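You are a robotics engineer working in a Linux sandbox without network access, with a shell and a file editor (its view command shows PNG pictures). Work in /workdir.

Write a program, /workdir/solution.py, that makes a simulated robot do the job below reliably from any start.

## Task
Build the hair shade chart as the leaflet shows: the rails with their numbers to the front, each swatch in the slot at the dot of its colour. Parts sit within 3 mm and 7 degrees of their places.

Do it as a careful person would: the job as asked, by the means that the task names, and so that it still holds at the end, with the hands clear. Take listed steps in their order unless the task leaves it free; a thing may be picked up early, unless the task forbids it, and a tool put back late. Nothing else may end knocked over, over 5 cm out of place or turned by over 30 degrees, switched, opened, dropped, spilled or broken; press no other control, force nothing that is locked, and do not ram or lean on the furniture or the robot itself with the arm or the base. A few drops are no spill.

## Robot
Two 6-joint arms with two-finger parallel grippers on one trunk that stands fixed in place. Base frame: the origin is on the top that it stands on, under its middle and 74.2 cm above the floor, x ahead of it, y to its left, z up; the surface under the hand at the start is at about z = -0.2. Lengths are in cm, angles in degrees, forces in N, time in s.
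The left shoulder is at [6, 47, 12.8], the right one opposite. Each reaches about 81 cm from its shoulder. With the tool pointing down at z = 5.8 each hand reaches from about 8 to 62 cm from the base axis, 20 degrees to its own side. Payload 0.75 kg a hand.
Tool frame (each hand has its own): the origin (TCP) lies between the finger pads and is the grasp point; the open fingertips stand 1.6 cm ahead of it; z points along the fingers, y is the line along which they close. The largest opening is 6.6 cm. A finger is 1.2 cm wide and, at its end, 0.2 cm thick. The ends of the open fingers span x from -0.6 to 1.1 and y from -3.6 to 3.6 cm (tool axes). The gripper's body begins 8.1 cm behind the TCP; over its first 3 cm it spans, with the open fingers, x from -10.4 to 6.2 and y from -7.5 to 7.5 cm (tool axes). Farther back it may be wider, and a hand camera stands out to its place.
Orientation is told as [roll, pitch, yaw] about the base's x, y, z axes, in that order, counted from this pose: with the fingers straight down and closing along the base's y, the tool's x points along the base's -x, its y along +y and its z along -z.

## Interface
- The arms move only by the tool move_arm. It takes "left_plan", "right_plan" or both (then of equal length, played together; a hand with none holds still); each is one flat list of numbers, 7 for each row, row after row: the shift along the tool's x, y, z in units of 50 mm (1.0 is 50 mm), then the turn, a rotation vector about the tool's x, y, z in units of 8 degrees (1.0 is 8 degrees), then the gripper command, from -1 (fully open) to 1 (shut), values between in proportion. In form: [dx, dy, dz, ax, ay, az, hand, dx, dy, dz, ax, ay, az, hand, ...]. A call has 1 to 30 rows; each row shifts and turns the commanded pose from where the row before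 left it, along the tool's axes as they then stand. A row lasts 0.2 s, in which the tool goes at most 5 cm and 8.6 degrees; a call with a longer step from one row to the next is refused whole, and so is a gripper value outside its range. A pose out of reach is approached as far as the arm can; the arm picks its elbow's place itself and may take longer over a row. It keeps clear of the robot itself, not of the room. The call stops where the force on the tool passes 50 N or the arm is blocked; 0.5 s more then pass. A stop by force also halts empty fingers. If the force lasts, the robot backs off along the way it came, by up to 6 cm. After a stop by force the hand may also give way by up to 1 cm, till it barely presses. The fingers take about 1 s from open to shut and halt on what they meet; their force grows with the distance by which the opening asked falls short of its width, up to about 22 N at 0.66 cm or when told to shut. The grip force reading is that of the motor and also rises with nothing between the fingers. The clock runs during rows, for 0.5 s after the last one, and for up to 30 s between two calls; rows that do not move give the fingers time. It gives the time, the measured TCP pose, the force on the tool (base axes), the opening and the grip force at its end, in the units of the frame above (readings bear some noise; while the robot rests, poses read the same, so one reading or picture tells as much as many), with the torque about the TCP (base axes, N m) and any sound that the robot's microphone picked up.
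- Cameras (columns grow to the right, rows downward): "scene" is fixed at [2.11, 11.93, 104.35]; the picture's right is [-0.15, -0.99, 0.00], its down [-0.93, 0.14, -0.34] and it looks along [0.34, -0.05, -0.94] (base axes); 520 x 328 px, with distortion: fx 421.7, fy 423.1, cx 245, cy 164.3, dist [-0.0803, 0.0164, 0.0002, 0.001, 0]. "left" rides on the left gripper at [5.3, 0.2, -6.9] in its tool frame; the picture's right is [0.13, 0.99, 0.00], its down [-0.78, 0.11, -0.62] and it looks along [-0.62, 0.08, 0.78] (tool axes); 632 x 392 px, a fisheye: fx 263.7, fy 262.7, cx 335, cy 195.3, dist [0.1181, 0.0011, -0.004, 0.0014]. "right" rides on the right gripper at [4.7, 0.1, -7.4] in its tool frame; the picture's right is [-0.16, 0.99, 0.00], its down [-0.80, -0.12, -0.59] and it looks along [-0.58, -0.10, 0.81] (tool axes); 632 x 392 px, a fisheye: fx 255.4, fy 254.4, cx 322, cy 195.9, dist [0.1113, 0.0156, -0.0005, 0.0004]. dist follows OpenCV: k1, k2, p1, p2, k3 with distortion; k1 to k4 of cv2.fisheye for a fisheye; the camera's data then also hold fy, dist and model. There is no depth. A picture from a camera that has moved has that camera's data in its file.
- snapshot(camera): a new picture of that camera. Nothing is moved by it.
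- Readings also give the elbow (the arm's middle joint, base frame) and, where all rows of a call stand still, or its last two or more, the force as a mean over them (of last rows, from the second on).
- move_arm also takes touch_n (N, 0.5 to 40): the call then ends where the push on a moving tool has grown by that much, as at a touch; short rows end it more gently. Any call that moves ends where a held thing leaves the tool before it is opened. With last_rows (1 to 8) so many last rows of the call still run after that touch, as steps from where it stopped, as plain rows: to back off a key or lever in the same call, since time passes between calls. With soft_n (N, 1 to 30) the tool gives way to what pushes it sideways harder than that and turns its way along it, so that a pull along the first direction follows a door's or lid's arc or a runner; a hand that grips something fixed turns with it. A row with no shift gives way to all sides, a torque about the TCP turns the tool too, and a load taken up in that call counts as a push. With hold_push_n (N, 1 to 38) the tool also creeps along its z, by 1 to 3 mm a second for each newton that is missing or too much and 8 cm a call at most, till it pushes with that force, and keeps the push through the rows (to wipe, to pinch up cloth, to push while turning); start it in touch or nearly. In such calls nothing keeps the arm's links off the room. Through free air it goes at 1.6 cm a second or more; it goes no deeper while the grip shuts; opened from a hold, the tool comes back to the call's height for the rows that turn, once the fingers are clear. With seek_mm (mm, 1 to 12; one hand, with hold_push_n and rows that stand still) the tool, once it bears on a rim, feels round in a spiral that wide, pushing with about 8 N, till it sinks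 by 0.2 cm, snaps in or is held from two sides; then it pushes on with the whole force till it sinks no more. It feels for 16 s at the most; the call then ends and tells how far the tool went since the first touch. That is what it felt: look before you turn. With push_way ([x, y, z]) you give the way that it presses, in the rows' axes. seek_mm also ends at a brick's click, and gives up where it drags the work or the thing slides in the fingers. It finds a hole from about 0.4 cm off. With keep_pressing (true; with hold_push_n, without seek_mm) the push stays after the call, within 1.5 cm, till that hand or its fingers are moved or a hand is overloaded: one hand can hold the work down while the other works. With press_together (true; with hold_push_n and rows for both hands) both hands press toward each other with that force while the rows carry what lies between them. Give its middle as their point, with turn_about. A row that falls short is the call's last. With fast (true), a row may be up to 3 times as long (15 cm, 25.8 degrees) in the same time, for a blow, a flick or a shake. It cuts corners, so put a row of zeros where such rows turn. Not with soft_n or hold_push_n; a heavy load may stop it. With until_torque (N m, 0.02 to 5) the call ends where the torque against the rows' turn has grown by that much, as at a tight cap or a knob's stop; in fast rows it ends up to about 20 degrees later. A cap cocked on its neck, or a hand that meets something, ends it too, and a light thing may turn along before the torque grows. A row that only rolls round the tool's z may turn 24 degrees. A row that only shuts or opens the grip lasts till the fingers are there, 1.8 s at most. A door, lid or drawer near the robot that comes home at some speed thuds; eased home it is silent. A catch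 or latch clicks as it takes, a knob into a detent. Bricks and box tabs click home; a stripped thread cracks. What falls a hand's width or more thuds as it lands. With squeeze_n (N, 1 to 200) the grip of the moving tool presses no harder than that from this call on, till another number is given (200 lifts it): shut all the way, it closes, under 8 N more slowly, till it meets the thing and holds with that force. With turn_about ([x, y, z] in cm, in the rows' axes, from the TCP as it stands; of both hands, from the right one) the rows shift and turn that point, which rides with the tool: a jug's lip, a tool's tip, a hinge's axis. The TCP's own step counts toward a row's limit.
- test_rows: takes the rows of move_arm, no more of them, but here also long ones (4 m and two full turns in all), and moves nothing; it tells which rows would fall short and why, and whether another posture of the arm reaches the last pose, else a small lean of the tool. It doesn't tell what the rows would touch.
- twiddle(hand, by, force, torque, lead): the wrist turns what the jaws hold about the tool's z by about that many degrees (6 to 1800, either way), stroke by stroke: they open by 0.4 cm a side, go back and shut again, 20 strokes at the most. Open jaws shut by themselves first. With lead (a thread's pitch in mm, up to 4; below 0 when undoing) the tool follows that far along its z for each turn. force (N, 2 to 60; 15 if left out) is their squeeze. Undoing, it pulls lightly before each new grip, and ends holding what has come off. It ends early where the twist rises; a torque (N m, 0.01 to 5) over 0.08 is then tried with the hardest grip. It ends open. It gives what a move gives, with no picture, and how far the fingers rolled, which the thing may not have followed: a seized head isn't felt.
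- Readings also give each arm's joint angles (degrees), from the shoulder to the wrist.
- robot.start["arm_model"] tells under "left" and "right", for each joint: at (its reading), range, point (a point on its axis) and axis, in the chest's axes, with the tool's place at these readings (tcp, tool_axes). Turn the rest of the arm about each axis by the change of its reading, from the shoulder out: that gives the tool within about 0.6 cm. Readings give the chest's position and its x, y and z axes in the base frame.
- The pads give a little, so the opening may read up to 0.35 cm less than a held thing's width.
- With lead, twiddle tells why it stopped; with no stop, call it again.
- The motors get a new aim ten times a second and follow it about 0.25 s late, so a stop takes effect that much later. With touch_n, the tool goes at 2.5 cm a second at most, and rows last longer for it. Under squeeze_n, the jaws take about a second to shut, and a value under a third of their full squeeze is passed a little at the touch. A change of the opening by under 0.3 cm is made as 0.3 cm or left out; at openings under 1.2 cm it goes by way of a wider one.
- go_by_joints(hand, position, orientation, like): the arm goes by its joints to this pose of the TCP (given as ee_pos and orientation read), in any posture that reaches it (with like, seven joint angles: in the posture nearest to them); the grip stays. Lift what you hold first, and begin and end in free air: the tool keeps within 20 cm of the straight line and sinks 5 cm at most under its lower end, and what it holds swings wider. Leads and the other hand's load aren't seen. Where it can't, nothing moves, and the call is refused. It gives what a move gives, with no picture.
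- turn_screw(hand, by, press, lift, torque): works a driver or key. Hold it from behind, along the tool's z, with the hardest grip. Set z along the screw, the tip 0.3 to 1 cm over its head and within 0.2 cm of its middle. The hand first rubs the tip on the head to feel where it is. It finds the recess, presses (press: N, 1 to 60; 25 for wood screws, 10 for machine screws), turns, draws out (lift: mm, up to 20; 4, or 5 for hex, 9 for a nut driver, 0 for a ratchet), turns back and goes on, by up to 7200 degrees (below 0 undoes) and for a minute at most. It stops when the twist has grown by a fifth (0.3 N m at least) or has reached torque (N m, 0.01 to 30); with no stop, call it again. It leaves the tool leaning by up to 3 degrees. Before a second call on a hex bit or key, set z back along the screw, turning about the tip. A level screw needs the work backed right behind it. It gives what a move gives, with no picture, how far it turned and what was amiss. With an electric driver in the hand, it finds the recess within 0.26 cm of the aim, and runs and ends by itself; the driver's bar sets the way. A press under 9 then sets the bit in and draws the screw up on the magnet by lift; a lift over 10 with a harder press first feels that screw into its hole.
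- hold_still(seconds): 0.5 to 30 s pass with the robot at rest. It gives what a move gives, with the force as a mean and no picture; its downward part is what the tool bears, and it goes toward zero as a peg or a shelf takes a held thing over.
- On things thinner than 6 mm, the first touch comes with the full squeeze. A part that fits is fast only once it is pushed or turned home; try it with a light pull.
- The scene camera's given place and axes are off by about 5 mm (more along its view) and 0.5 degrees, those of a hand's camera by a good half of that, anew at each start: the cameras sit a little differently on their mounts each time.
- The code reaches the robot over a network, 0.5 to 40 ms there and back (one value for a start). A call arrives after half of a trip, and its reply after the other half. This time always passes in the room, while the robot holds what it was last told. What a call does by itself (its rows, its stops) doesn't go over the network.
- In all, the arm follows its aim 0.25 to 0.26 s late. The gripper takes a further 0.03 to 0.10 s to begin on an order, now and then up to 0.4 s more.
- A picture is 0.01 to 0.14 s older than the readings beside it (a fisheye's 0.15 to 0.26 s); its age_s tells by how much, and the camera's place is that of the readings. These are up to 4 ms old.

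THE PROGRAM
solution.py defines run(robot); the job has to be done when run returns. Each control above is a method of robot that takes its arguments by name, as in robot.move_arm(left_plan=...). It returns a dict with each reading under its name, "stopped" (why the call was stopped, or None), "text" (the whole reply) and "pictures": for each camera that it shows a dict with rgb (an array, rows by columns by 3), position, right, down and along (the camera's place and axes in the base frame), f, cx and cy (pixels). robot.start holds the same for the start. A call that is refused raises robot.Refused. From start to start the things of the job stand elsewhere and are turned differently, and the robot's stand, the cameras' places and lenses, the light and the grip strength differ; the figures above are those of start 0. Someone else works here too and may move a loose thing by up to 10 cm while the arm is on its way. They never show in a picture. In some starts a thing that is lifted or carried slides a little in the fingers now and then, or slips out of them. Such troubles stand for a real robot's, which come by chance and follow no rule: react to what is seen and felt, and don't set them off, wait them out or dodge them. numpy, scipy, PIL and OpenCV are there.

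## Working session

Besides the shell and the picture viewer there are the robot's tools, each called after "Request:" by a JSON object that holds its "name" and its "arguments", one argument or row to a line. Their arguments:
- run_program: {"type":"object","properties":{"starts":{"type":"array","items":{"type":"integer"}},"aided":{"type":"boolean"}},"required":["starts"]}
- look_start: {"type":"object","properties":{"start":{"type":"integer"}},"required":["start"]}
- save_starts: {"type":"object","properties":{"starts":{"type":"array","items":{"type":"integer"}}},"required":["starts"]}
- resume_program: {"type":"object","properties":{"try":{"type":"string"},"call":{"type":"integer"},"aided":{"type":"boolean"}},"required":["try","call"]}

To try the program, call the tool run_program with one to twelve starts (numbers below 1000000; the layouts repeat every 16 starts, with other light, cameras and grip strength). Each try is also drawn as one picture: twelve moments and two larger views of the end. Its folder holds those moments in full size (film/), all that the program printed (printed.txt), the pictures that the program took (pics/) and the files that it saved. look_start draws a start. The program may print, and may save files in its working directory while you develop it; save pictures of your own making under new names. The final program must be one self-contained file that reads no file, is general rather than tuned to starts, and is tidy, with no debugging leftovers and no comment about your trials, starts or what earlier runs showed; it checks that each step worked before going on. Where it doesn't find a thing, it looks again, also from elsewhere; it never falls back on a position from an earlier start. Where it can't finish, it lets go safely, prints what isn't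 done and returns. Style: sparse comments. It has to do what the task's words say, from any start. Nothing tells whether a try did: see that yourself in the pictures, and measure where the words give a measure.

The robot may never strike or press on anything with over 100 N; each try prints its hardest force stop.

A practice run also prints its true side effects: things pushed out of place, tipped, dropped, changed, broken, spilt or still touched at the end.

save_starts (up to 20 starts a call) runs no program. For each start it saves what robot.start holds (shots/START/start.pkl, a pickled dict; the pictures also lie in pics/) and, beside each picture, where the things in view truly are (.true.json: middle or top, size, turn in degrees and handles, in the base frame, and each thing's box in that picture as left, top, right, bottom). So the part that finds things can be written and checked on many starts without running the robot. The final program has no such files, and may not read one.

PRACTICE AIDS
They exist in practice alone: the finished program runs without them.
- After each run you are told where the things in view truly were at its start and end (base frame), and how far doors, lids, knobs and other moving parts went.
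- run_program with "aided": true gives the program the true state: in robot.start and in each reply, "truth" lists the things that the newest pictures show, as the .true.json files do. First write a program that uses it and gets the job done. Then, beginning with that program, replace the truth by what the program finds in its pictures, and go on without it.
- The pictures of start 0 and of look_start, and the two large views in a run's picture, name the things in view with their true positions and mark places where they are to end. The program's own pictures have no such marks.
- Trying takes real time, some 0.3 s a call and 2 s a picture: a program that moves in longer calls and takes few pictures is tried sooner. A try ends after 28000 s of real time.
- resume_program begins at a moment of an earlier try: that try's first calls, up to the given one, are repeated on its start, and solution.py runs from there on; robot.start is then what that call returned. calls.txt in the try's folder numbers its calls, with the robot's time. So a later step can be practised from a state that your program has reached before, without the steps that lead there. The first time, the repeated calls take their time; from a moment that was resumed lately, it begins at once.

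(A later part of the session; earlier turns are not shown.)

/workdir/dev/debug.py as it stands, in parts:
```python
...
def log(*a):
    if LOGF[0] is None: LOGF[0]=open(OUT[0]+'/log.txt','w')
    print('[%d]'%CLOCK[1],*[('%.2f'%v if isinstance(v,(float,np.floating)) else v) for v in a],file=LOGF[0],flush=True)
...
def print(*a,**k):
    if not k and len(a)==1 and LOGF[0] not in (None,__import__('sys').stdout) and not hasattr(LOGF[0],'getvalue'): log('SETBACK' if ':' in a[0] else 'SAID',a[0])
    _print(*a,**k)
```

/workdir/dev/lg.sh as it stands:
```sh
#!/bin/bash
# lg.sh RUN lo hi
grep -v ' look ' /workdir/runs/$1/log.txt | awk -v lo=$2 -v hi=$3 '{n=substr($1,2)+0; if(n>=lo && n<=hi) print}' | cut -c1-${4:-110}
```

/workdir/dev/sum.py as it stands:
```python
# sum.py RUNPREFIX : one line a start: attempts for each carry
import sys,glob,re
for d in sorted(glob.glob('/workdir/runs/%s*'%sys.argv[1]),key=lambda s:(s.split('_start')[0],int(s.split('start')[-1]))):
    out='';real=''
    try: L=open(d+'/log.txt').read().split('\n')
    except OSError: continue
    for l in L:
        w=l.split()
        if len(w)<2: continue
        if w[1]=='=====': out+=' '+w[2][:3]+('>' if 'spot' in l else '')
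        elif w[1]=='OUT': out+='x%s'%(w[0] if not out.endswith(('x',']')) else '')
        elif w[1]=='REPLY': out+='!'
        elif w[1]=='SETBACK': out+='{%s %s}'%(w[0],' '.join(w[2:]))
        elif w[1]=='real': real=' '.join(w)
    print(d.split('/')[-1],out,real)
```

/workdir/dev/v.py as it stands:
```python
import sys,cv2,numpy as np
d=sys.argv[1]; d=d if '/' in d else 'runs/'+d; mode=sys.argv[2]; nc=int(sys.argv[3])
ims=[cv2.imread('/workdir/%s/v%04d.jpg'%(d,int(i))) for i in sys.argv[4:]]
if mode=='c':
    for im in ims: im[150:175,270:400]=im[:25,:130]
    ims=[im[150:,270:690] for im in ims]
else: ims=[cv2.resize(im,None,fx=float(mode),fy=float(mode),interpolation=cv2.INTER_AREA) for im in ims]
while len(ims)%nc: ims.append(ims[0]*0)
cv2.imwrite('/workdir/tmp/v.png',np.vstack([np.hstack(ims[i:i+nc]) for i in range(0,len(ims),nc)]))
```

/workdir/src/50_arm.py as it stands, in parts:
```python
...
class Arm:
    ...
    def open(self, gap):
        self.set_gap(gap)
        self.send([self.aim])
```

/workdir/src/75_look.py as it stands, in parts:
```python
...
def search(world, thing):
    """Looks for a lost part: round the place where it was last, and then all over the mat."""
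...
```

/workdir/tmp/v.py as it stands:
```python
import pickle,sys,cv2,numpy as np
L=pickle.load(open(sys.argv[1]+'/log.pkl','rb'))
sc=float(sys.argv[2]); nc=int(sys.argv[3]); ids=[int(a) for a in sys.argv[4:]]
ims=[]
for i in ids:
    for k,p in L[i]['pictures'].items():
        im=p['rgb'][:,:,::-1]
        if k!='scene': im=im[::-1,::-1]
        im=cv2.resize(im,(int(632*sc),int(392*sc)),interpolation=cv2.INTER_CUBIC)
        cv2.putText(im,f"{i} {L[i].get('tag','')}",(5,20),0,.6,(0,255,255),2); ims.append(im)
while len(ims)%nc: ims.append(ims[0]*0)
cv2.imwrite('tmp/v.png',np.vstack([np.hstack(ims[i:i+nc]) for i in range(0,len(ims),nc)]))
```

Request:
{"name": "run_program", "arguments": {
  "starts": [2,3,4,9,10,11],
  "aided": true
}}

```text
start 2: the program ran to its end; ended at 1198 s after 549 calls; force stops 0; side effects: none; picture: runs/017_start2/film.png
truly, at the start (base frame, cm): header sign middle [42.6, 32.9, 5.3], turned 96.0 degrees; natural shade rail middle [30.5, 30.5, 0.9], turned 96.0 degrees; hair swatch middle [41.0, -33.5, 3.5], turned 97.0 degrees; hair swatch middle [32.0, -29.8, 3.5], turned -83.0 degrees; hair swatch middle [39.2, -19.3, 3.5], turned -83.0 degrees; hair swatch middle [30.8, -20.4, 3.5], turned -83.0 degrees; hair swatch middle [44.8, -14.1, 3.5], turned 98.0 degrees; warm shade rail middle [36.6, 33.1, 0.9], turned 97.0 degrees; hair swatch middle [38.6, -14.6, 3.5], turned 97.0 degrees; hair swatch middle [38.1, -27.9, 3.5], turned -90.0 degrees; hair swatch middle [31.4, -25.1, 3.5], turned -83.0 degrees; hair swatch middle [32.6, -34.5, 3.5], turned -83.0 degrees; hair swatch middle [47.5, -18.3, 3.5], turned -83.0 degrees; cool shade rail middle [22.8, 31.4, 0.9], turned -83.0 degrees; hair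 swatch middle [47.2, -33.9, 3.5], turned 87.0 degrees; hair swatch middle [30.2, -15.7, 3.5], turned -83.0 degrees
truly, at the end (base frame, cm): header sign middle [44.4, 5.0, 10.5], turned 97.0 degrees; natural shade rail middle [31.0, 3.4, 2.2], turned -83.0 degrees; hair swatch middle [30.3, 12.1, 5.4], turned 97.0 degrees; hair swatch middle [30.8, 7.8, 5.4], turned -83.0 degrees; hair swatch middle [31.4, 3.5, 5.4], turned -83.0 degrees; hair swatch middle [31.9, -0.9, 5.4], turned -83.0 degrees; hair swatch middle [32.5, -5.1, 5.4], turned 97.0 degrees; warm shade rail middle [35.9, 4.0, 4.2], turned -83.0 degrees; hair swatch middle [35.2, 12.7, 7.3], turned 97.0 degrees; hair swatch middle [35.7, 8.4, 7.3], turned -83.0 degrees; hair swatch middle [36.3, 4.0, 7.3], turned -83.0 degrees; hair swatch middle [36.9, -0.3, 7.3], turned -83.0 degrees; hair swatch middle [37.4, -4.7, 7.3], turned -83.0 degrees; cool shade rail middle [40.8, 4.6, 6.2], turned -83.0 degrees; hair swatch middle [40.1, 13.3, 9.3], turned 97.0 degrees; hair swatch middle [40.7, 8.9, 9.3], turned -83.0 degrees
The chart is complete.

start 3: the program ran to its end; ended at 981 s after 461 calls; force stops 0; side effects: none; picture: runs/017_start3/film.png
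truly, at the start (base frame, cm): header sign middle [36.7, 26.9, 5.1], turned 102.0 degrees; natural shade rail middle [31.2, 24.8, 0.9], turned 93.0 degrees; hair swatch middle [37.3, -28.6, 3.4], turned 102.0 degrees; hair swatch middle [30.4, -34.7, 3.4], turned -78.0 degrees; hair swatch middle [35.3, -19.8, 3.4], turned 102.0 degrees; hair swatch middle [28.5, -25.9, 3.4], turned -78.0 degrees; hair swatch middle [39.2, -37.5, 3.4], turned 102.0 degrees; warm shade rail middle [22.9, 23.8, 0.9], turned 102.0 degrees; hair swatch middle [44.7, -36.0, 3.4], turned 108.0 degrees; hair swatch middle [44.1, -22.5, 3.4], turned -78.0 degrees; hair swatch middle [29.4, -30.3, 3.4], turned -78.0 degrees; hair swatch middle [31.4, -39.2, 3.4], turned -78.0 degrees; hair swatch middle [46.1, -31.3, 3.4], turned -79.0 degrees; cool shade rail middle [16.4, 22.4, 0.9], turned -78.0 degrees; hair swatch middle [36.3, -24.2, 3.4], turned 102.0 degrees; hair swatch middle [27.5, -21.5, 3.4], turned -78.0 degrees
truly, at the end (base frame, cm): header sign middle [39.4, -0.6, 10.0], turned 102.0 degrees; natural shade rail middle [26.6, -3.3, 2.2], turned -77.0 degrees; hair swatch middle [25.2, 4.9, 5.1], turned 103.0 degrees; hair swatch middle [26.1, 0.8, 5.1], turned -77.0 degrees; hair swatch middle [27.0, -3.2, 5.1], turned 103.0 degrees; hair swatch middle [27.9, -7.3, 5.1], turned -77.0 degrees; hair swatch middle [28.8, -11.4, 5.1], turned 103.0 degrees; warm shade rail middle [31.2, -2.3, 4.1], turned -78.0 degrees; hair swatch middle [29.8, 5.9, 7.0], turned 102.0 degrees; hair swatch middle [30.7, 1.8, 7.0], turned -78.0 degrees; hair swatch middle [31.5, -2.2, 7.0], turned -78.0 degrees; hair swatch middle [32.4, -6.3, 7.0], turned -78.0 degrees; hair swatch middle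 [33.3, -10.3, 7.0], turned -78.0 degrees; cool shade rail middle [35.8, -1.3, 5.9], turned -77.0 degrees; hair swatch middle [34.4, 6.9, 8.9], turned 103.0 degrees; hair swatch middle [35.3, 2.8, 8.9], turned -77.0 degrees
The chart is complete.

start 4: the program ran to its end; ended at 1043 s after 508 calls; force stops 0; side effects: none; picture: runs/017_start4/film.png
truly, at the start (base frame, cm): header sign middle [37.0, 28.7, 5.4], turned 99.0 degrees; natural shade rail middle [31.5, 24.8, 1.2], turned -84.0 degrees; hair swatch middle [45.8, -34.7, 3.6], turned 99.0 degrees; hair swatch middle [29.5, -32.8, 3.6], turned -81.0 degrees; hair swatch middle [43.7, -21.5, 3.6], turned 99.0 degrees; hair swatch middle [28.1, -24.0, 3.6], turned -81.0 degrees; hair swatch middle [44.4, -25.9, 3.6], turned 101.0 degrees; warm shade rail middle [25.5, 25.3, 1.2], turned -81.0 degrees; hair swatch middle [35.3, -33.3, 3.6], turned 111.0 degrees; hair swatch middle [38.0, -35.9, 3.6], turned -81.0 degrees; hair swatch middle [28.8, -28.4, 3.6], turned -81.0 degrees; hair swatch middle [30.2, -37.2, 3.6], turned -81.0 degrees; hair swatch middle [35.2, -18.3, 3.6], turned 101.0 degrees; cool shade rail middle [19.0, 24.2, 1.2], turned -81.0 degrees; hair swatch middle [42.2, -30.7, 3.6], turned -75.0 degrees; hair swatch middle [27.4, -19.6, 3.6], turned -81.0 degrees
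truly, at the end (base frame, cm): header sign middle [40.3, 0.4, 10.2], turned -81.0 degrees; natural shade rail middle [27.6, -1.6, 2.5], turned -81.0 degrees; hair swatch middle [26.6, 6.5, 5.4], turned 99.0 degrees; hair swatch middle [27.3, 2.5, 5.4], turned -81.0 degrees; hair swatch middle [27.9, -1.6, 5.4], turned 99.0 degrees; hair swatch middle [28.6, -5.6, 5.4], turned -80.0 degrees; hair swatch middle [29.3, -9.6, 5.4], turned 99.0 degrees; warm shade rail middle [32.1, -0.9, 4.3], turned -81.0 degrees; hair swatch middle [31.2, 7.2, 7.3], turned 99.0 degrees; hair swatch middle [31.9, 3.2, 7.3], turned -81.0 degrees; hair swatch middle [32.5, -0.8, 7.3], turned -80.0 degrees; hair swatch middle [33.2, -4.8, 7.3], turned -81.0 degrees; hair swatch middle [33.8, -8.9, 7.3], turned 99.0 degrees; cool shade rail middle [36.7, -0.2, 6.2], turned -81.0 degrees; hair swatch middle [35.8, 8.0, 9.1], turned -81.0 degrees; hair swatch middle [36.5, 3.9, 9.1], turned -81.0 degrees
grey swatch: the gold swatch is not where it was
The chart is complete.

start 9: the program ran to its end; ended at 1053 s after 471 calls; force stops 0; side effects: none; picture: runs/017_start9/film.png
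truly, at the start (base frame, cm): header sign middle [48.7, 26.1, 5.6], turned 76.0 degrees; natural shade rail middle [34.8, 31.0, 1.2], turned 72.0 degrees; hair swatch middle [23.5, -25.3, 3.8], turned 76.0 degrees; hair swatch middle [14.3, -27.8, 3.8], turned -104.0 degrees; hair swatch middle [25.8, -16.3, 3.8], turned -104.0 degrees; hair swatch middle [16.6, -18.8, 3.8], turned -104.0 degrees; hair swatch middle [29.2, -36.4, 3.8], turned -102.0 degrees; warm shade rail middle [41.1, 28.1, 1.2], turned 76.0 degrees; hair swatch middle [31.5, -27.4, 3.8], turned -108.0 degrees; hair swatch middle [30.4, -31.9, 3.8], turned 76.0 degrees; hair swatch middle [15.5, -23.3, 3.8], turned -104.0 degrees; hair swatch middle [13.2, -32.4, 3.8], turned -104.0 degrees; hair swatch middle [21.2, -34.4, 3.8], turned -104.0 degrees; cool shade rail middle [27.9, 31.4, 1.2], turned -104.0 degrees; hair swatch middle [32.7, -22.9, 3.8], turned -102.0 degrees; hair swatch middle [17.8, -14.2, 3.8], turned -104.0 degrees
truly, at the end (base frame, cm): header sign middle [38.2, -0.4, 10.7], turned 76.0 degrees; natural shade rail middle [25.3, 3.0, 2.6], turned -104.0 degrees; hair swatch middle [27.8, 11.2, 5.6], turned 76.0 degrees; hair swatch middle [26.7, 7.0, 5.6], turned -105.0 degrees; hair swatch middle [25.7, 2.9, 5.6], turned -104.0 degrees; hair swatch middle [24.7, -1.3, 5.6], turned -105.0 degrees; hair swatch middle [23.6, -5.4, 5.6], turned -104.0 degrees; warm shade rail middle [30.1, 1.7, 4.5], turned -104.0 degrees; hair swatch middle [32.5, 9.9, 7.6], turned -104.0 degrees; hair swatch middle [31.5, 5.7, 7.6], turned 76.0 degrees; hair swatch middle [30.5, 1.6, 7.6], turned -104.0 degrees; hair swatch middle [29.4, -2.6, 7.6], turned -104.0 degrees; hair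 swatch middle [28.4, -6.7, 7.6], turned -104.0 degrees; cool shade rail middle [34.8, 0.6, 6.5], turned -105.0 degrees; hair swatch middle [37.4, 8.7, 9.5], turned -105.0 degrees; hair swatch middle [36.3, 4.6, 9.5], turned -105.0 degrees
The chart is complete.

start 10: the program ran to its end; ended at 1192 s after 534 calls; force stops 0; side effects: none; picture: runs/017_start10/film.png
truly, at the start (base frame, cm): header sign middle [48.3, 29.6, 5.2], turned 80.0 degrees; natural shade rail middle [41.0, 29.2, 0.8], turned 73.0 degrees; hair swatch middle [35.1, -24.9, 3.4], turned 74.0 degrees; hair swatch middle [18.0, -26.6, 3.4], turned -100.0 degrees; hair swatch middle [27.8, -18.9, 3.4], turned 85.0 degrees; hair swatch middle [19.6, -17.4, 3.4], turned -100.0 degrees; hair swatch middle [35.9, -20.3, 3.4], turned -107.0 degrees; warm shade rail middle [34.7, 33.2, 0.8], turned 83.0 degrees; hair swatch middle [36.7, -15.7, 3.4], turned 80.0 degrees; hair swatch middle [33.4, -34.1, 3.4], turned 80.0 degrees; hair swatch middle [18.8, -22.0, 3.4], turned -100.0 degrees; hair swatch middle [17.2, -31.2, 3.4], turned -100.0 degrees; hair swatch middle [26.1, -28.0, 3.4], turned -100.0 degrees; cool shade rail middle [27.2, 33.4, 0.8], turned -100.0 degrees; hair swatch middle [34.3, -29.5, 3.4], turned -100.0 degrees; hair swatch middle [20.5, -12.8, 3.4], turned -100.0 degrees
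truly, at the end (base frame, cm): header sign middle [40.0, 2.4, 10.2], turned 80.0 degrees; natural shade rail middle [26.8, 4.7, 2.2], turned -100.0 degrees; hair swatch middle [28.6, 13.1, 5.2], turned 81.0 degrees; hair swatch middle [27.9, 8.9, 5.2], turned -99.0 degrees; hair swatch middle [27.2, 4.7, 5.2], turned 79.0 degrees; hair swatch middle [26.4, 0.5, 5.2], turned -100.0 degrees; hair swatch middle [25.7, -3.8, 5.2], turned -101.0 degrees; warm shade rail middle [31.5, 3.9, 4.1], turned -100.0 degrees; hair swatch middle [33.4, 12.3, 7.2], turned 81.0 degrees; hair swatch middle [32.6, 8.1, 7.2], turned 80.0 degrees; hair swatch middle [31.8, 3.8, 7.2], turned -100.0 degrees; hair swatch middle [31.1, -0.4, 7.2], turned -100.0 degrees; hair swatch middle [30.4, -4.6, 7.2], turned -100.0 degrees; cool shade rail middle [36.3, 3.1, 6.0], turned -100.0 degrees; hair swatch middle [38.1, 11.4, 9.1], turned -100.0 degrees; hair swatch middle [37.4, 7.2, 9.1], turned -100.0 degrees
purple swatch: it does not go in
The chart is complete.

start 11: the program ran to its end; ended at 1211 s after 551 calls; force stops 0; side effects: none; picture: runs/017_start11/film.png
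truly, at the start (base frame, cm): header sign middle [50.4, 25.8, 6.1], turned 81.0 degrees; natural shade rail middle [36.3, 28.5, 1.6], turned 78.0 degrees; hair swatch middle [27.1, -27.6, 4.2], turned 81.0 degrees; hair swatch middle [20.5, -31.3, 4.2], turned -99.0 degrees; hair swatch middle [38.5, -24.7, 4.2], turned -99.0 degrees; hair swatch middle [22.1, -22.0, 4.2], turned -99.0 degrees; hair swatch middle [33.9, -37.5, 4.2], turned 77.0 degrees; warm shade rail middle [42.5, 26.1, 1.6], turned 72.0 degrees; hair swatch middle [28.0, -37.3, 4.2], turned 74.0 degrees; hair swatch middle [37.1, -19.6, 4.2], turned 88.0 degrees; hair swatch middle [21.3, -26.6, 4.2], turned -99.0 degrees; hair swatch middle [19.8, -35.9, 4.2], turned -99.0 degrees; hair swatch middle [37.7, -29.4, 4.2], turned -94.0 degrees; cool shade rail middle [29.1, 29.3, 1.6], turned -99.0 degrees; hair swatch middle [30.3, -23.4, 4.2], turned -99.0 degrees; hair swatch middle [22.9, -17.4, 4.2], turned -99.0 degrees
truly, at the end (base frame, cm): header sign middle [42.3, -1.8, 11.2], turned 80.0 degrees; natural shade rail middle [28.9, 0.4, 3.0], turned -100.0 degrees; hair swatch middle [30.7, 8.8, 6.1], turned 80.0 degrees; hair swatch middle [30.0, 4.6, 6.1], turned -100.0 degrees; hair swatch middle [29.3, 0.3, 6.1], turned -100.0 degrees; hair swatch middle [28.6, -3.9, 6.1], turned -99.0 degrees; hair swatch middle [27.9, -8.2, 6.1], turned 80.0 degrees; warm shade rail middle [33.7, -0.3, 5.0], turned -99.0 degrees; hair swatch middle [35.5, 8.1, 8.1], turned 81.0 degrees; hair swatch middle [34.8, 3.8, 8.1], turned 81.0 degrees; hair swatch middle [34.1, -0.4, 8.1], turned -100.0 degrees; hair swatch middle [33.4, -4.6, 8.1], turned -99.0 degrees; hair swatch middle [32.7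, -8.9, 8.1], turned -99.0 degrees; cool shade rail middle [38.6, -1.2, 6.9], turned -99.0 degrees; hair swatch middle [40.4, 7.2, 10.0], turned -99.0 degrees; hair swatch middle [39.7, 3.0, 10.0], turned -100.0 degrees
teal swatch: the white swatch is not where it was
green swatch: stopped in row 5 (right hand): the force on the tool changed by as much as was asked; the commanded pose now lies on the row's line, as far along as the tool got
The chart is complete.
```

View /workdir/runs/017_start4/film.png

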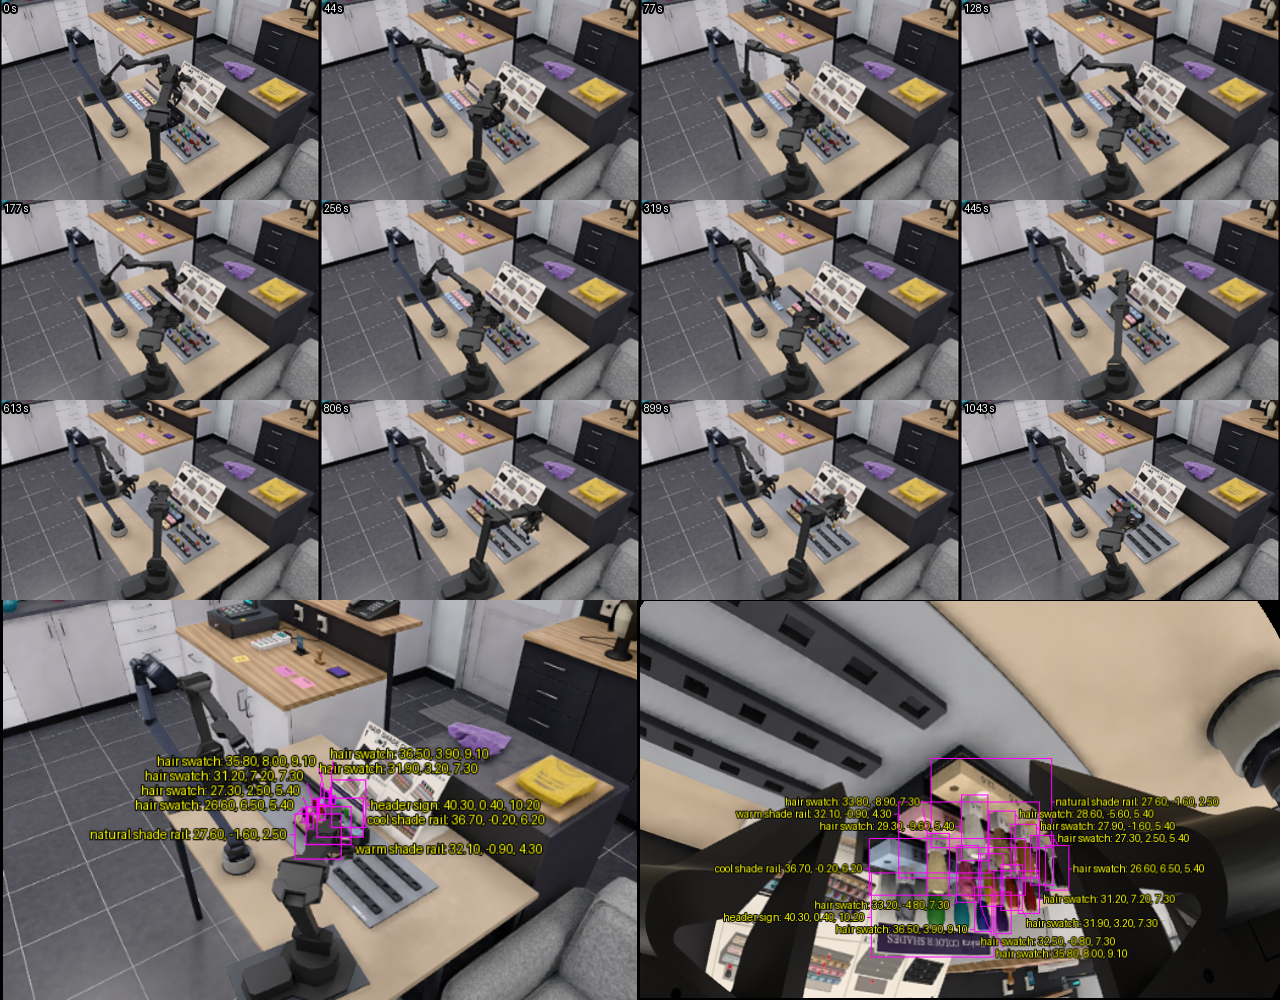

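```bash
cd /workdir && python3 dev/sum.py 017; bash dev/lg.sh 017_start4 28 75 170
```

```text
017_start2  heax[55]x nat war coo tea> tea blu> blu pur> pur gre gre red ora yel pin cre bla bro gol bei whix[527] [549] real 1803 cpu 70
017_start3  hea nat war coo pur blu tea gre gre red ora yel pin cre bla bro gol beix[420] whi [461] real 1411 cpu 61
017_start4  hea hea nat war coo pur blu tea gre gre{[261] grey swatch: the gold swatch is not where it was} gre red ora yel pin cre bla bro gol bei whi [508] real 1552 cpu 66
017_start9  hea natx[84] warx[119] coo pur blu tea gre gre red ora yel pin cre bla bro gol bei whi [471] real 1491 cpu 61
017_start10  heax[59] nat warx[125] coo purx[174]xxxx{[210] purple swatch: it does not go in} pur blu tea gre gre red ora yel pin cre bla bro gol bei whi [534] real 1725 cpu 66
017_start11  hea hea nat war coo pur blu tea{[231] teal swatch: the white swatch is not where it was} teax[255] gre!{[282] green swatch: stopped in row 5 (right hand): the force on the tool changed by as much as was asked; the commanded pose now lies on the row's line, as far along as the tool got} grex[295] gre red ora yel pin cre blax[447] bro gol bei whi [551] real 1798 cpu 66
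[31] ===== header sign left c0.4 [0.0, 0.0, 8.7] w0.5 sp2.0 lean 18 cam 1 roll 0 
[36]   go [-0.01  0.13 -0.09] [-1.1, 0.3, 0.4]
[37]   go [ 0.03  0.02  0.18] [-1.1, 0.3, 1.0]
[38]   go [ 0.04  0.00  0.00] [0.4, 0.9, 1.0]
[41]   go [-0.07  0.04 -0.19] [0.5, -0.5, -2.6]
[43] watch 0.39 0.83 [ 0.01 -0.59 -0.09 -0.08  0.18 -0.36]
[46]   air  [ 0.41  0.81  1.36] [ 0.39  0.75  2.87] [-3.4, 4.7, -2.7]
[48] watch 0.39 0.94 [-0.01 -0.12  0.01 -0.41  0.21 -0.20]
[49]   air  [ 0.13  0.74  0.55] [ 0.03  0.69  1.93] [0.9, -0.9, 1.2]
[50]   air  [-0.08  0.53  0.39] [-0.13  0.49  1.73] [0.1, -1.7, 0.7]
[51]   air  [-0.33  0.80  0.05] [-0.25  0.74  1.57] [-0.6, 1.8, -0.8]
[52]   air  [ 0.14  0.54  0.37] [ 0.15  0.49  1.68] [4.4, -5.6, 0.6]
[54]   push [ 0.11  0.01 -0.76] [ 0.11 -0.04  0.66] [3.4, -6.2, 0.8] [-0.01, 0.12, -0.03]
[56] watch 0.39 0.83 [-0.00  0.14 -0.03 -1.03  0.83 -0.68]
[57]   push [ 0.01  0.08 -0.88] [ 0.06  0.02  0.61] [3.3, -4.6, 2.2] [0.1, 0.11, -0.02]
[59] watch 0.39 0.82 [ 0.00  0.20 -0.05 -0.81  1.02 -0.79]
[60]   push [ 0.01 -0.10 -0.93] [ 0.00 -0.15  0.49] [4.0, -7.2, 0.9] [0.05, 0.08, -0.06]
[62] watch 0.39 0.93 [-0.00  0.18 -0.29 -0.39  1.16 -0.84]
[64]   push [-0.06 -0.01 -1.51] [-0.04 -0.01 -1.51] [4.7, -6.7, -0.2] [-0.05, -0.01, -0.08]
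[66] watch 0.39 0.86 [ 0.01  0.26  0.00  1.40  0.30 -0.93]
[67]   push [-0.01  0.32 -1.50] [ 0.01  0.32 -1.41] [3.5, -5.7, 0.8] [0.05, 0.0, -0.12]
[69] watch 0.39 0.81 [ 0.02  0.25  0.02  1.41 -0.13 -1.15]
[69] IN
[71]   go [ 0.05  0.04  0.11] [-3.8, 3.6, -1.4]
[73] placed header AWAY 0.46 [-0.28 -0.15 -0.01  0.16 -1.52 -0.22] alt 0.80 [-0.28 -0.15 -0.01] st [ 0.10  0.04  0.18]
[73] ===== header sign left c0.4 [0.0, 0.0, 8.7] w0.5 sp2.0 lean 18 cam 1 roll 0 
```

```bash
cd /workdir && grep -H -E "(placed|final) header" runs/017_*/log.txt | cut -c10-170; grep -H -E "AWAY|LOST" runs/017_*/log.txt | cut -c10-170; python3 - <<'E'
import re,glob,numpy as np
for k in ('placed','final'):
    R=[]
    for f in glob.glob('/workdir/runs/017_*/log.txt'):
        for l in open(f):
            m=re.search(k+r' (\w+) HOME (\S+) \[(.*?)\] alt (\S+)',l)
            if m and m[1]!='header': R.append([float(m[2]),float(m[4]),*map(float,m[3].split())])
    R=np.array(R); print(k,len(R),'match',np.percentile(R[:,0],[0,5,50]),'alt-match',np.percentile(R[:,1]-R[:,0],[50,95,100]).round(2),'max off',np.abs(R[:,2:]).max(0))
E
```

```text
start10/log.txt:[78] placed header HOME 0.53 [ 0.01  0.11 -0.04 -0.88  3.60 -0.41] alt 0.75 [-0.62 -0.22 -0.04] st [ 0.06  0.02  0.10]
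start10/log.txt:[534] final header HOME 0.84 [-0.01 -0.02  0.01 -0.04  3.05 -0.06] alt 0.00 [ 0.00  0.00  0.00] st [ 0.03  0.02 -0.09]
start11/log.txt:[69] placed header AWAY 0.38 [ 0.19  0.25  0.02 -0.41 -3.48 -0.58] alt 0.78 [ 0.19  0.25  0.02] st [ 0.06  0.02  0.02]
start11/log.txt:[102] placed header HOME 0.60 [-0.10  0.14 -0.04  0.31  3.78  0.03] alt 0.84 [-0.27  0.18 -0.06] st [ 0.06  0.00 -0.03]
start11/log.txt:[551] final header HOME 0.84 [ 0.09  0.03  0.04 -0.13  2.10 -0.39] alt 0.81 [-0.30 -0.15  0.20] st [ 0.03 -0.01 -0.05]
start2/log.txt:[85] placed header HOME 0.80 [ 0.06  0.13  0.03 -0.58  0.05 -0.51] alt 0.67 [-0.79 -0.34  0.03] st [ 0.07  0.05 -0.06]
start2/log.txt:[549] final header HOME 0.87 [ 0.14 -0.02  0.01 -0.12 -0.89 -0.07] alt 0.84 [ 0.01 -0.32  0.07] st [ 0.05  0.02 -0.14]
start3/log.txt:[66] placed header HOME 0.83 [ 0.03 -0.03 -0.02 -0.21  0.17 -0.20] alt 0.81 [-0.57 -0.25 -0.02] st [ 0.05  0.02  0.13]
start3/log.txt:[461] final header HOME 0.83 [ 0.09 -0.04  0.00 -0.04  2.44 -0.02] alt 0.70 [-0.47  0.25  0.24] st [ 0.05  0.01 -0.13]
start4/log.txt:[73] placed header AWAY 0.46 [-0.28 -0.15 -0.01  0.16 -1.52 -0.22] alt 0.80 [-0.28 -0.15 -0.01] st [ 0.10  0.04  0.18]
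start4/log.txt:[108] placed header HOME 0.59 [-0.09 -0.01  0.01  0.05  3.69 -0.08] alt 0.71 [-1.14 -1.10  0.09] st [ 0.07  0.03  0.08]
start4/log.txt:[508] final header HOME 0.84 [ 0.00 -0.01  0.09 -0.65  2.09 -1.26] alt 0.81 [ 0.02 -0.36  0.11] st [ 0.04  0.01  0.02]
start9/log.txt:[66] placed header HOME 0.86 [-0.01 -0.07 -0.01  0.15  0.33  0.09] alt 0.69 [-1.07 -0.54  0.02] st [ 0.04  0.05  0.00]
start9/log.txt:[471] final header HOME 0.86 [ 0.04 -0.04  0.02 -0.06 -0.44  0.02] alt 0.00 [ 0.00  0.00  0.00] st [ 0.01  0.01 -0.16]
start10/log.txt:[210] placed purple AWAY 0.58 [-0.06 -0.21  0.08 -1.51 -0.73 -0.77] alt 0.65 [-0.16 -0.45  0.53] st [ 0.04  0.08 -0.04]
start11/log.txt:[69] placed header AWAY 0.38 [ 0.19  0.25  0.02 -0.41 -3.48 -0.58] alt 0.78 [ 0.19  0.25  0.02] st [ 0.06  0.02  0.02]
start11/log.txt:[282] placed green AWAY 0.79 [-0.03  0.07  0.26  0.80  0.13 -0.47] alt 0.75 [-0.06  0.03  0.40] st [ 0.06  0.05 -0.07]
start2/log.txt:[177] placed teal AWAY 0.49 [ 0.12  0.10  0.23  0.31  0.37  1.71] alt 0.71 [ 0.15  0.04  0.46] st [ 0.05  0.07 -0.14]
start2/log.txt:[219] placed blue AWAY 0.76 [ 0.01 -0.01  0.12  0.19 -0.15 -0.68] alt 0.74 [-0.02 -0.10  0.44] st [ 0.07  0.07 -0.15]
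start2/log.txt:[260] placed purple AWAY 0.80 [ 0.08 -0.12  0.11  0.26 -0.12 -0.27] alt 0.73 [ 0.12 -0.24  0.46] st [ 0.07  0.06 -0.06]
start4/log.txt:[73] placed header AWAY 0.46 [-0.28 -0.15 -0.01  0.16 -1.52 -0.22] alt 0.80 [-0.28 -0.15 -0.01] st [ 0.10  0.04  0.18]
placed 108 match [0.58   0.6635 0.74  ] alt-match [-0.12 -0.02  0.04] max off [0.13 0.27 0.23 2.8  1.08 5.59]
final 108 match [0.64  0.677 0.75 ] alt-match [-0.16 -0.02  0.  ] max off [0.23 0.12 0.11 1.15 2.14 5.53]
```

```bash
cd /workdir && python3 dev/v.py 017_start4 0.68 2 68 69 72 73
```

```text
(no output)
```

View /workdir/tmp/v.png

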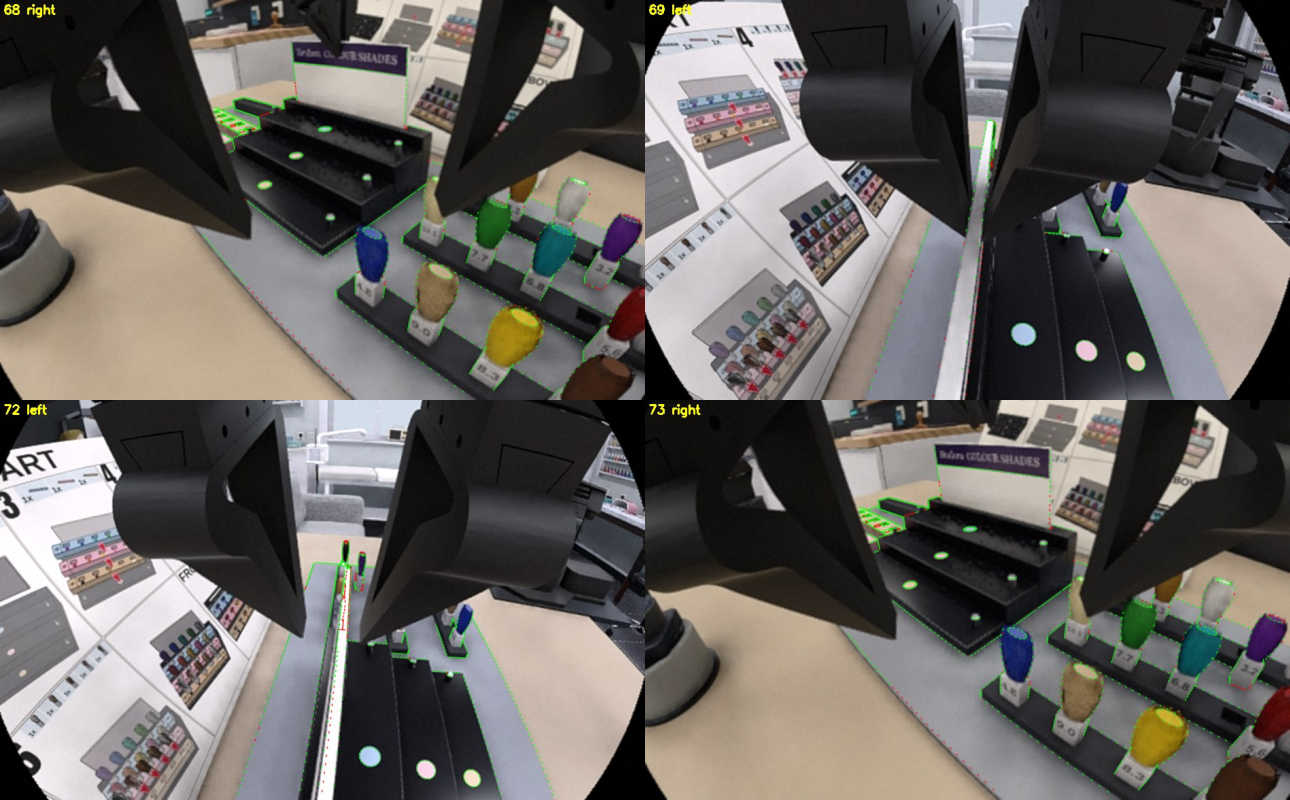

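```bash
cd /workdir && cat dev/hist.py; grep -h -E "SEARCH|FOUND|SETBACK" runs/017_start{4,11}/log.txt | cut -c1-150; bash dev/lg.sh 017_start4 257 262 150;  bash dev/lg.sh 017_start11 226 232 150; bash dev/lg.sh 017_start10 158 232 150
```

```text
# hist.py RUN nameprefix : changes of a thing's true pose
import pickle,sys,numpy as np
t=pickle.load(open('/workdir/runs/%s/tape.pkl'%sys.argv[1],'rb')); lo=int(sys.argv[3]) if len(sys.argv)>3 else 0; hi=int(sys.argv[4]) if len(sys.argv)>4 else 9999
last=None
for i,(n,k,r) in enumerate(t):
    for x in r.get('truth') or []:
        if x['name'].startswith(sys.argv[2]) and lo<=i<=hi:
            v=np.r_[x['centre'],x['yaw']/10,x['tilt']/10]
            if last is None or np.abs(v-last).max()>.15: print(i,n,x['centre'],x['yaw'],x['tilt']); last=v
[261] SETBACK grey swatch: the gold swatch is not where it was
[261] SEARCH gold swatch [  9.14 -23.84]
[272] FOUND [  8.82 -23.86   0.01  -0.11  -0.01   2.09]
[231] SETBACK teal swatch: the white swatch is not where it was
[231] SEARCH white swatch [  6.41 -37.22]
[242] FOUND [  6.36 -37.54   0.02  -0.06  -0.09  -2.59]
[282] SETBACK green swatch: stopped in row 5 (right hand): the force on the tool changed by as much as was asked; the commanded pose now lies on the r
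[257] placed green HOME 0.69 [ 0.03  0.00  0.13  0.84 -0.04 -0.54] alt 0.68 [ 0.03  0.01  0.36] st [ 0.09  0.07 -0.11]
[257] ===== grey swatch right c1.4 [0.0, 0.0, 2.1] w1.2 sp0.6 lean 10 cam 1 roll 9 
[261]   go [ 0.07 -0.14  0.06] [0.9, 0.6, -2.1]
[261] SETBACK grey swatch: the gold swatch is not where it was
[261] SEARCH gold swatch [  9.14 -23.84]
[226] placed blue HOME 0.69 [ 0.05  0.02  0.23  1.31 -0.40 -3.42] alt 0.47 [-0.02 -0.02  1.15] st [ 0.08  0.04 -0.06]
[226] ===== teal swatch right c0.6 [0.0, 0.0, 2.1] w1.2 sp0.6 lean 10 cam 1 roll 5 
[231]   go [-0.14  0.16 -0.02] [0.8, -0.8, -1.5]
[231] SETBACK teal swatch: the white swatch is not where it was
[231] SEARCH white swatch [  6.41 -37.22]
[163]   go [-0.05  0.09  0.08] [2.0, 0.1, -0.4]
[164]   go [ 0.06  0.05 -0.05] [0.8, -0.1, 1.4]
[165]   go [-0.01 -0.07  0.03] [1.1, -0.1, 1.4]
[168]   go [-0.02 -0.05 -0.12] [0.3, 0.0, -1.5]
[169] watch 1.25 0.37 [ 0.10 -0.10  0.06 -1.36 -2.05 -0.65]
[171]   air  [ 0.40  0.27  1.46] [0.4, 1.1, 1.2]
[172] watch 1.25 0.48 [ 0.10 -0.10  0.10  0.05 -3.24 -1.06]
[173]   air  [ 0.24  0.30  0.51] [-2.9, -5.8, -1.7]
[174]   push [-0.06  0.15  0.01] [-2.4, -3.1, 1.8] [-0.06, 0.02, -0.03]
[174] OUT
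[175]   air  [ 0.38  0.30  1.33] [-4.0, -5.6, -1.3]
[176] watch 1.21 0.47 [ 0.11 -0.03  0.07  1.47 -3.05 -0.66]
[177]   air  [ 0.14  0.48  0.66] [-2.1, -5.1, -0.9]
[178]   air  [ 0.45  0.29  0.38] [-2.5, -4.8, -0.8]
[179]   air  [ 0.04  0.40  0.30] [1.6, 2.9, 0.2]
[180]   air  [ 0.09  0.36 -0.01] [-1.2, -2.4, 2.7]
[181]   push [ 0.28 -0.02 -0.09] [-3.8, -5.4, 2.2] [0.01, 0.02, 0.0]
[182]   push [ 0.18  0.01 -0.04] [-2.6, -3.6, 1.3] [0.04, 0.01, -0.03]
[182] OUT
[183]   air  [ 0.43  0.36  1.46] [-2.3, -6.6, -2.0]
[184] watch 1.21 0.44 [ 0.10 -0.01  0.08  0.56 -3.70 -0.55]
[185]   air  [ 0.49  0.35  0.93] [2.8, 6.2, 0.5]
[186]   air  [ 0.29  0.37  0.05] [4.2, 7.5, 1.5]
[187]   push [ 0.19 -0.12 -0.10] [-1.9, -4.1, 1.6] [0.01, -0.01, 0.01]
[188]   push [-0.21 -0.09  0.03] [-4.0, -5.5, 1.9] [-0.01, 0.07, -0.01]
[188] OUT
[189]   air  [ 0.31  0.26  1.38] [-3.0, -6.1, -1.7]
[190] watch 1.21 0.50 [ 0.10  0.06  0.04  0.52 -3.30 -0.08]
[191]   air  [ 0.19  0.46  0.61] [1.1, 1.4, 1.0]
[192]   push [ 0.20 -0.10 -0.16] [-2.3, -4.7, 2.3] [-0.05, 0.02, -0.07]
[193]   push [ 0.18 -0.16 -0.17] [-3.5, -5.8, 1.6] [0.02, -0.01, -0.03]
[194]   push [-0.20  0.01 -0.01] [-3.9, -5.8, 3.3] [-0.02, 0.03, -0.03]
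[194] OUT
[195]   air  [ 0.30  0.30  1.32] [-3.5, -5.2, -1.5]
[196] watch 1.17 0.50 [ 0.10  0.16  0.01  0.81 -3.47  0.17]
[197]   air  [ 0.32  0.23  0.43] [2.1, 4.0, -0.9]
[198]   push [ 0.09  0.04 -0.16] [-1.6, -3.3, 0.6] [-0.02, -0.04, -0.05]
[199]   push [ 0.13 -0.01 -0.21] [-2.5, -5.3, 0.9] [0.05, 0.01, 0.01]
[200]   push [-0.16  0.07 -0.05] [-3.3, -6.7, 3.2] [0.0, 0.03, -0.04]
[200] OUT
[201]   air  [ 0.41  0.32  1.39] [-2.2, -6.1, -0.9]
[202]   air  [ 0.23  0.34  3.07] [-1.2, -3.5, -1.1]
[204] watch 1.17 0.43 [ 0.10  0.18  0.04  1.80 -3.31  0.17]
[205]   go [ 0.09  0.03  0.03] [0.7, 0.8, 1.2]
[206]   go [-0.05  0.06  0.03] [0.8, 0.1, 1.3]
[208]   go [-0.07 -0.01 -0.06] [0.9, 0.2, -0.7]
[210] placed purple AWAY 0.58 [-0.06 -0.21  0.08 -1.51 -0.73 -0.77] alt 0.65 [-0.16 -0.45  0.53] st [ 0.04  0.08 -0.04]
[210] SETBACK purple swatch: it does not go in
[210] ===== purple swatch left c0.5 [0.0, 0.0, 2.1] w1.2 sp0.6 lean 10 cam 1 roll 5 
[215]   go [-0.10 -0.05 -0.05] [-0.3, 0.5, 1.4]
[216]   go [-0.09 -0.02 -0.01] [0.8, 0.2, 1.0]
[217]   go [-0.05 -0.05  0.04] [-1.1, -0.2, 0.7]
[220]   go [ 0.11 -0.06  0.02] [0.4, 0.4, -2.1]
[221] watch 1.09 0.56 [ 0.02 -0.02 -0.07  0.94 -2.20  0.04]
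[222]   air  [ 0.34 -0.40  1.12] [-2.1, 1.6, -0.6]
[223] watch 1.09 0.68 [ 0.02 -0.03 -0.08  1.27 -1.86 -0.18]
[224]   air  [ 0.29 -0.36  0.71] [1.0, -0.8, 0.8]
[225]   push [ 0.04  0.01 -0.64] [-1.1, 1.7, 0.5] [-0.03, 0.07, 0.04]
[226]   push [ 0.12  0.05 -0.88] [-2.4, 3.9, 0.3] [-0.01, 0.02, -0.12]
[227] watch 1.09 0.67 [ 0.02 -0.03 -0.09  1.26 -1.44 -0.28]
[227] IN
[229]   go [ 0.05 -0.04 -0.07] [0.2, 0.1, -1.0]
[231] placed purple HOME 0.76 [-0.02 -0.15 -0.03 -1.10  0.42 -2.64] alt 0.65 [-0.02 -0.38  0.01] st [ 0.05  0.03  0.04]
[231] ===== blue swatch right c2.1 [0.0, 0.0, 4.6] w1.2 sp1.0 lean 25 cam 1 roll 5 
```

```bash
cd /workdir && bash dev/lg.sh 017_start10 156 158 150; grep -E "^\[(162|167|169|172)\] look" runs/017_start10/log.txt | cut -c1-200; python3 dev/v.py 017_start10 c 3 162 167 169 172 176 196
```

```text
[157] placed cool HOME 0.90 [ 0.01  0.00 -0.04 -0.04 -0.04  0.20] alt 0.62 [-0.17  0.11  0.23] st [ 0.04  0.04 -0.08]
[157] ===== purple swatch right c2.9 [0.0, 0.0, 4.6] w1.2 sp1.0 lean 32 cam 1 roll 7 
[162] look right stand 0.20 black 0.24/25
[167] look right stand 0.00 orange 0.46/34
[169] look right stand 0.59 orange 0.47/19 purple 0.37/55
[172] look right stand 0.38 purple 0.48/55
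```

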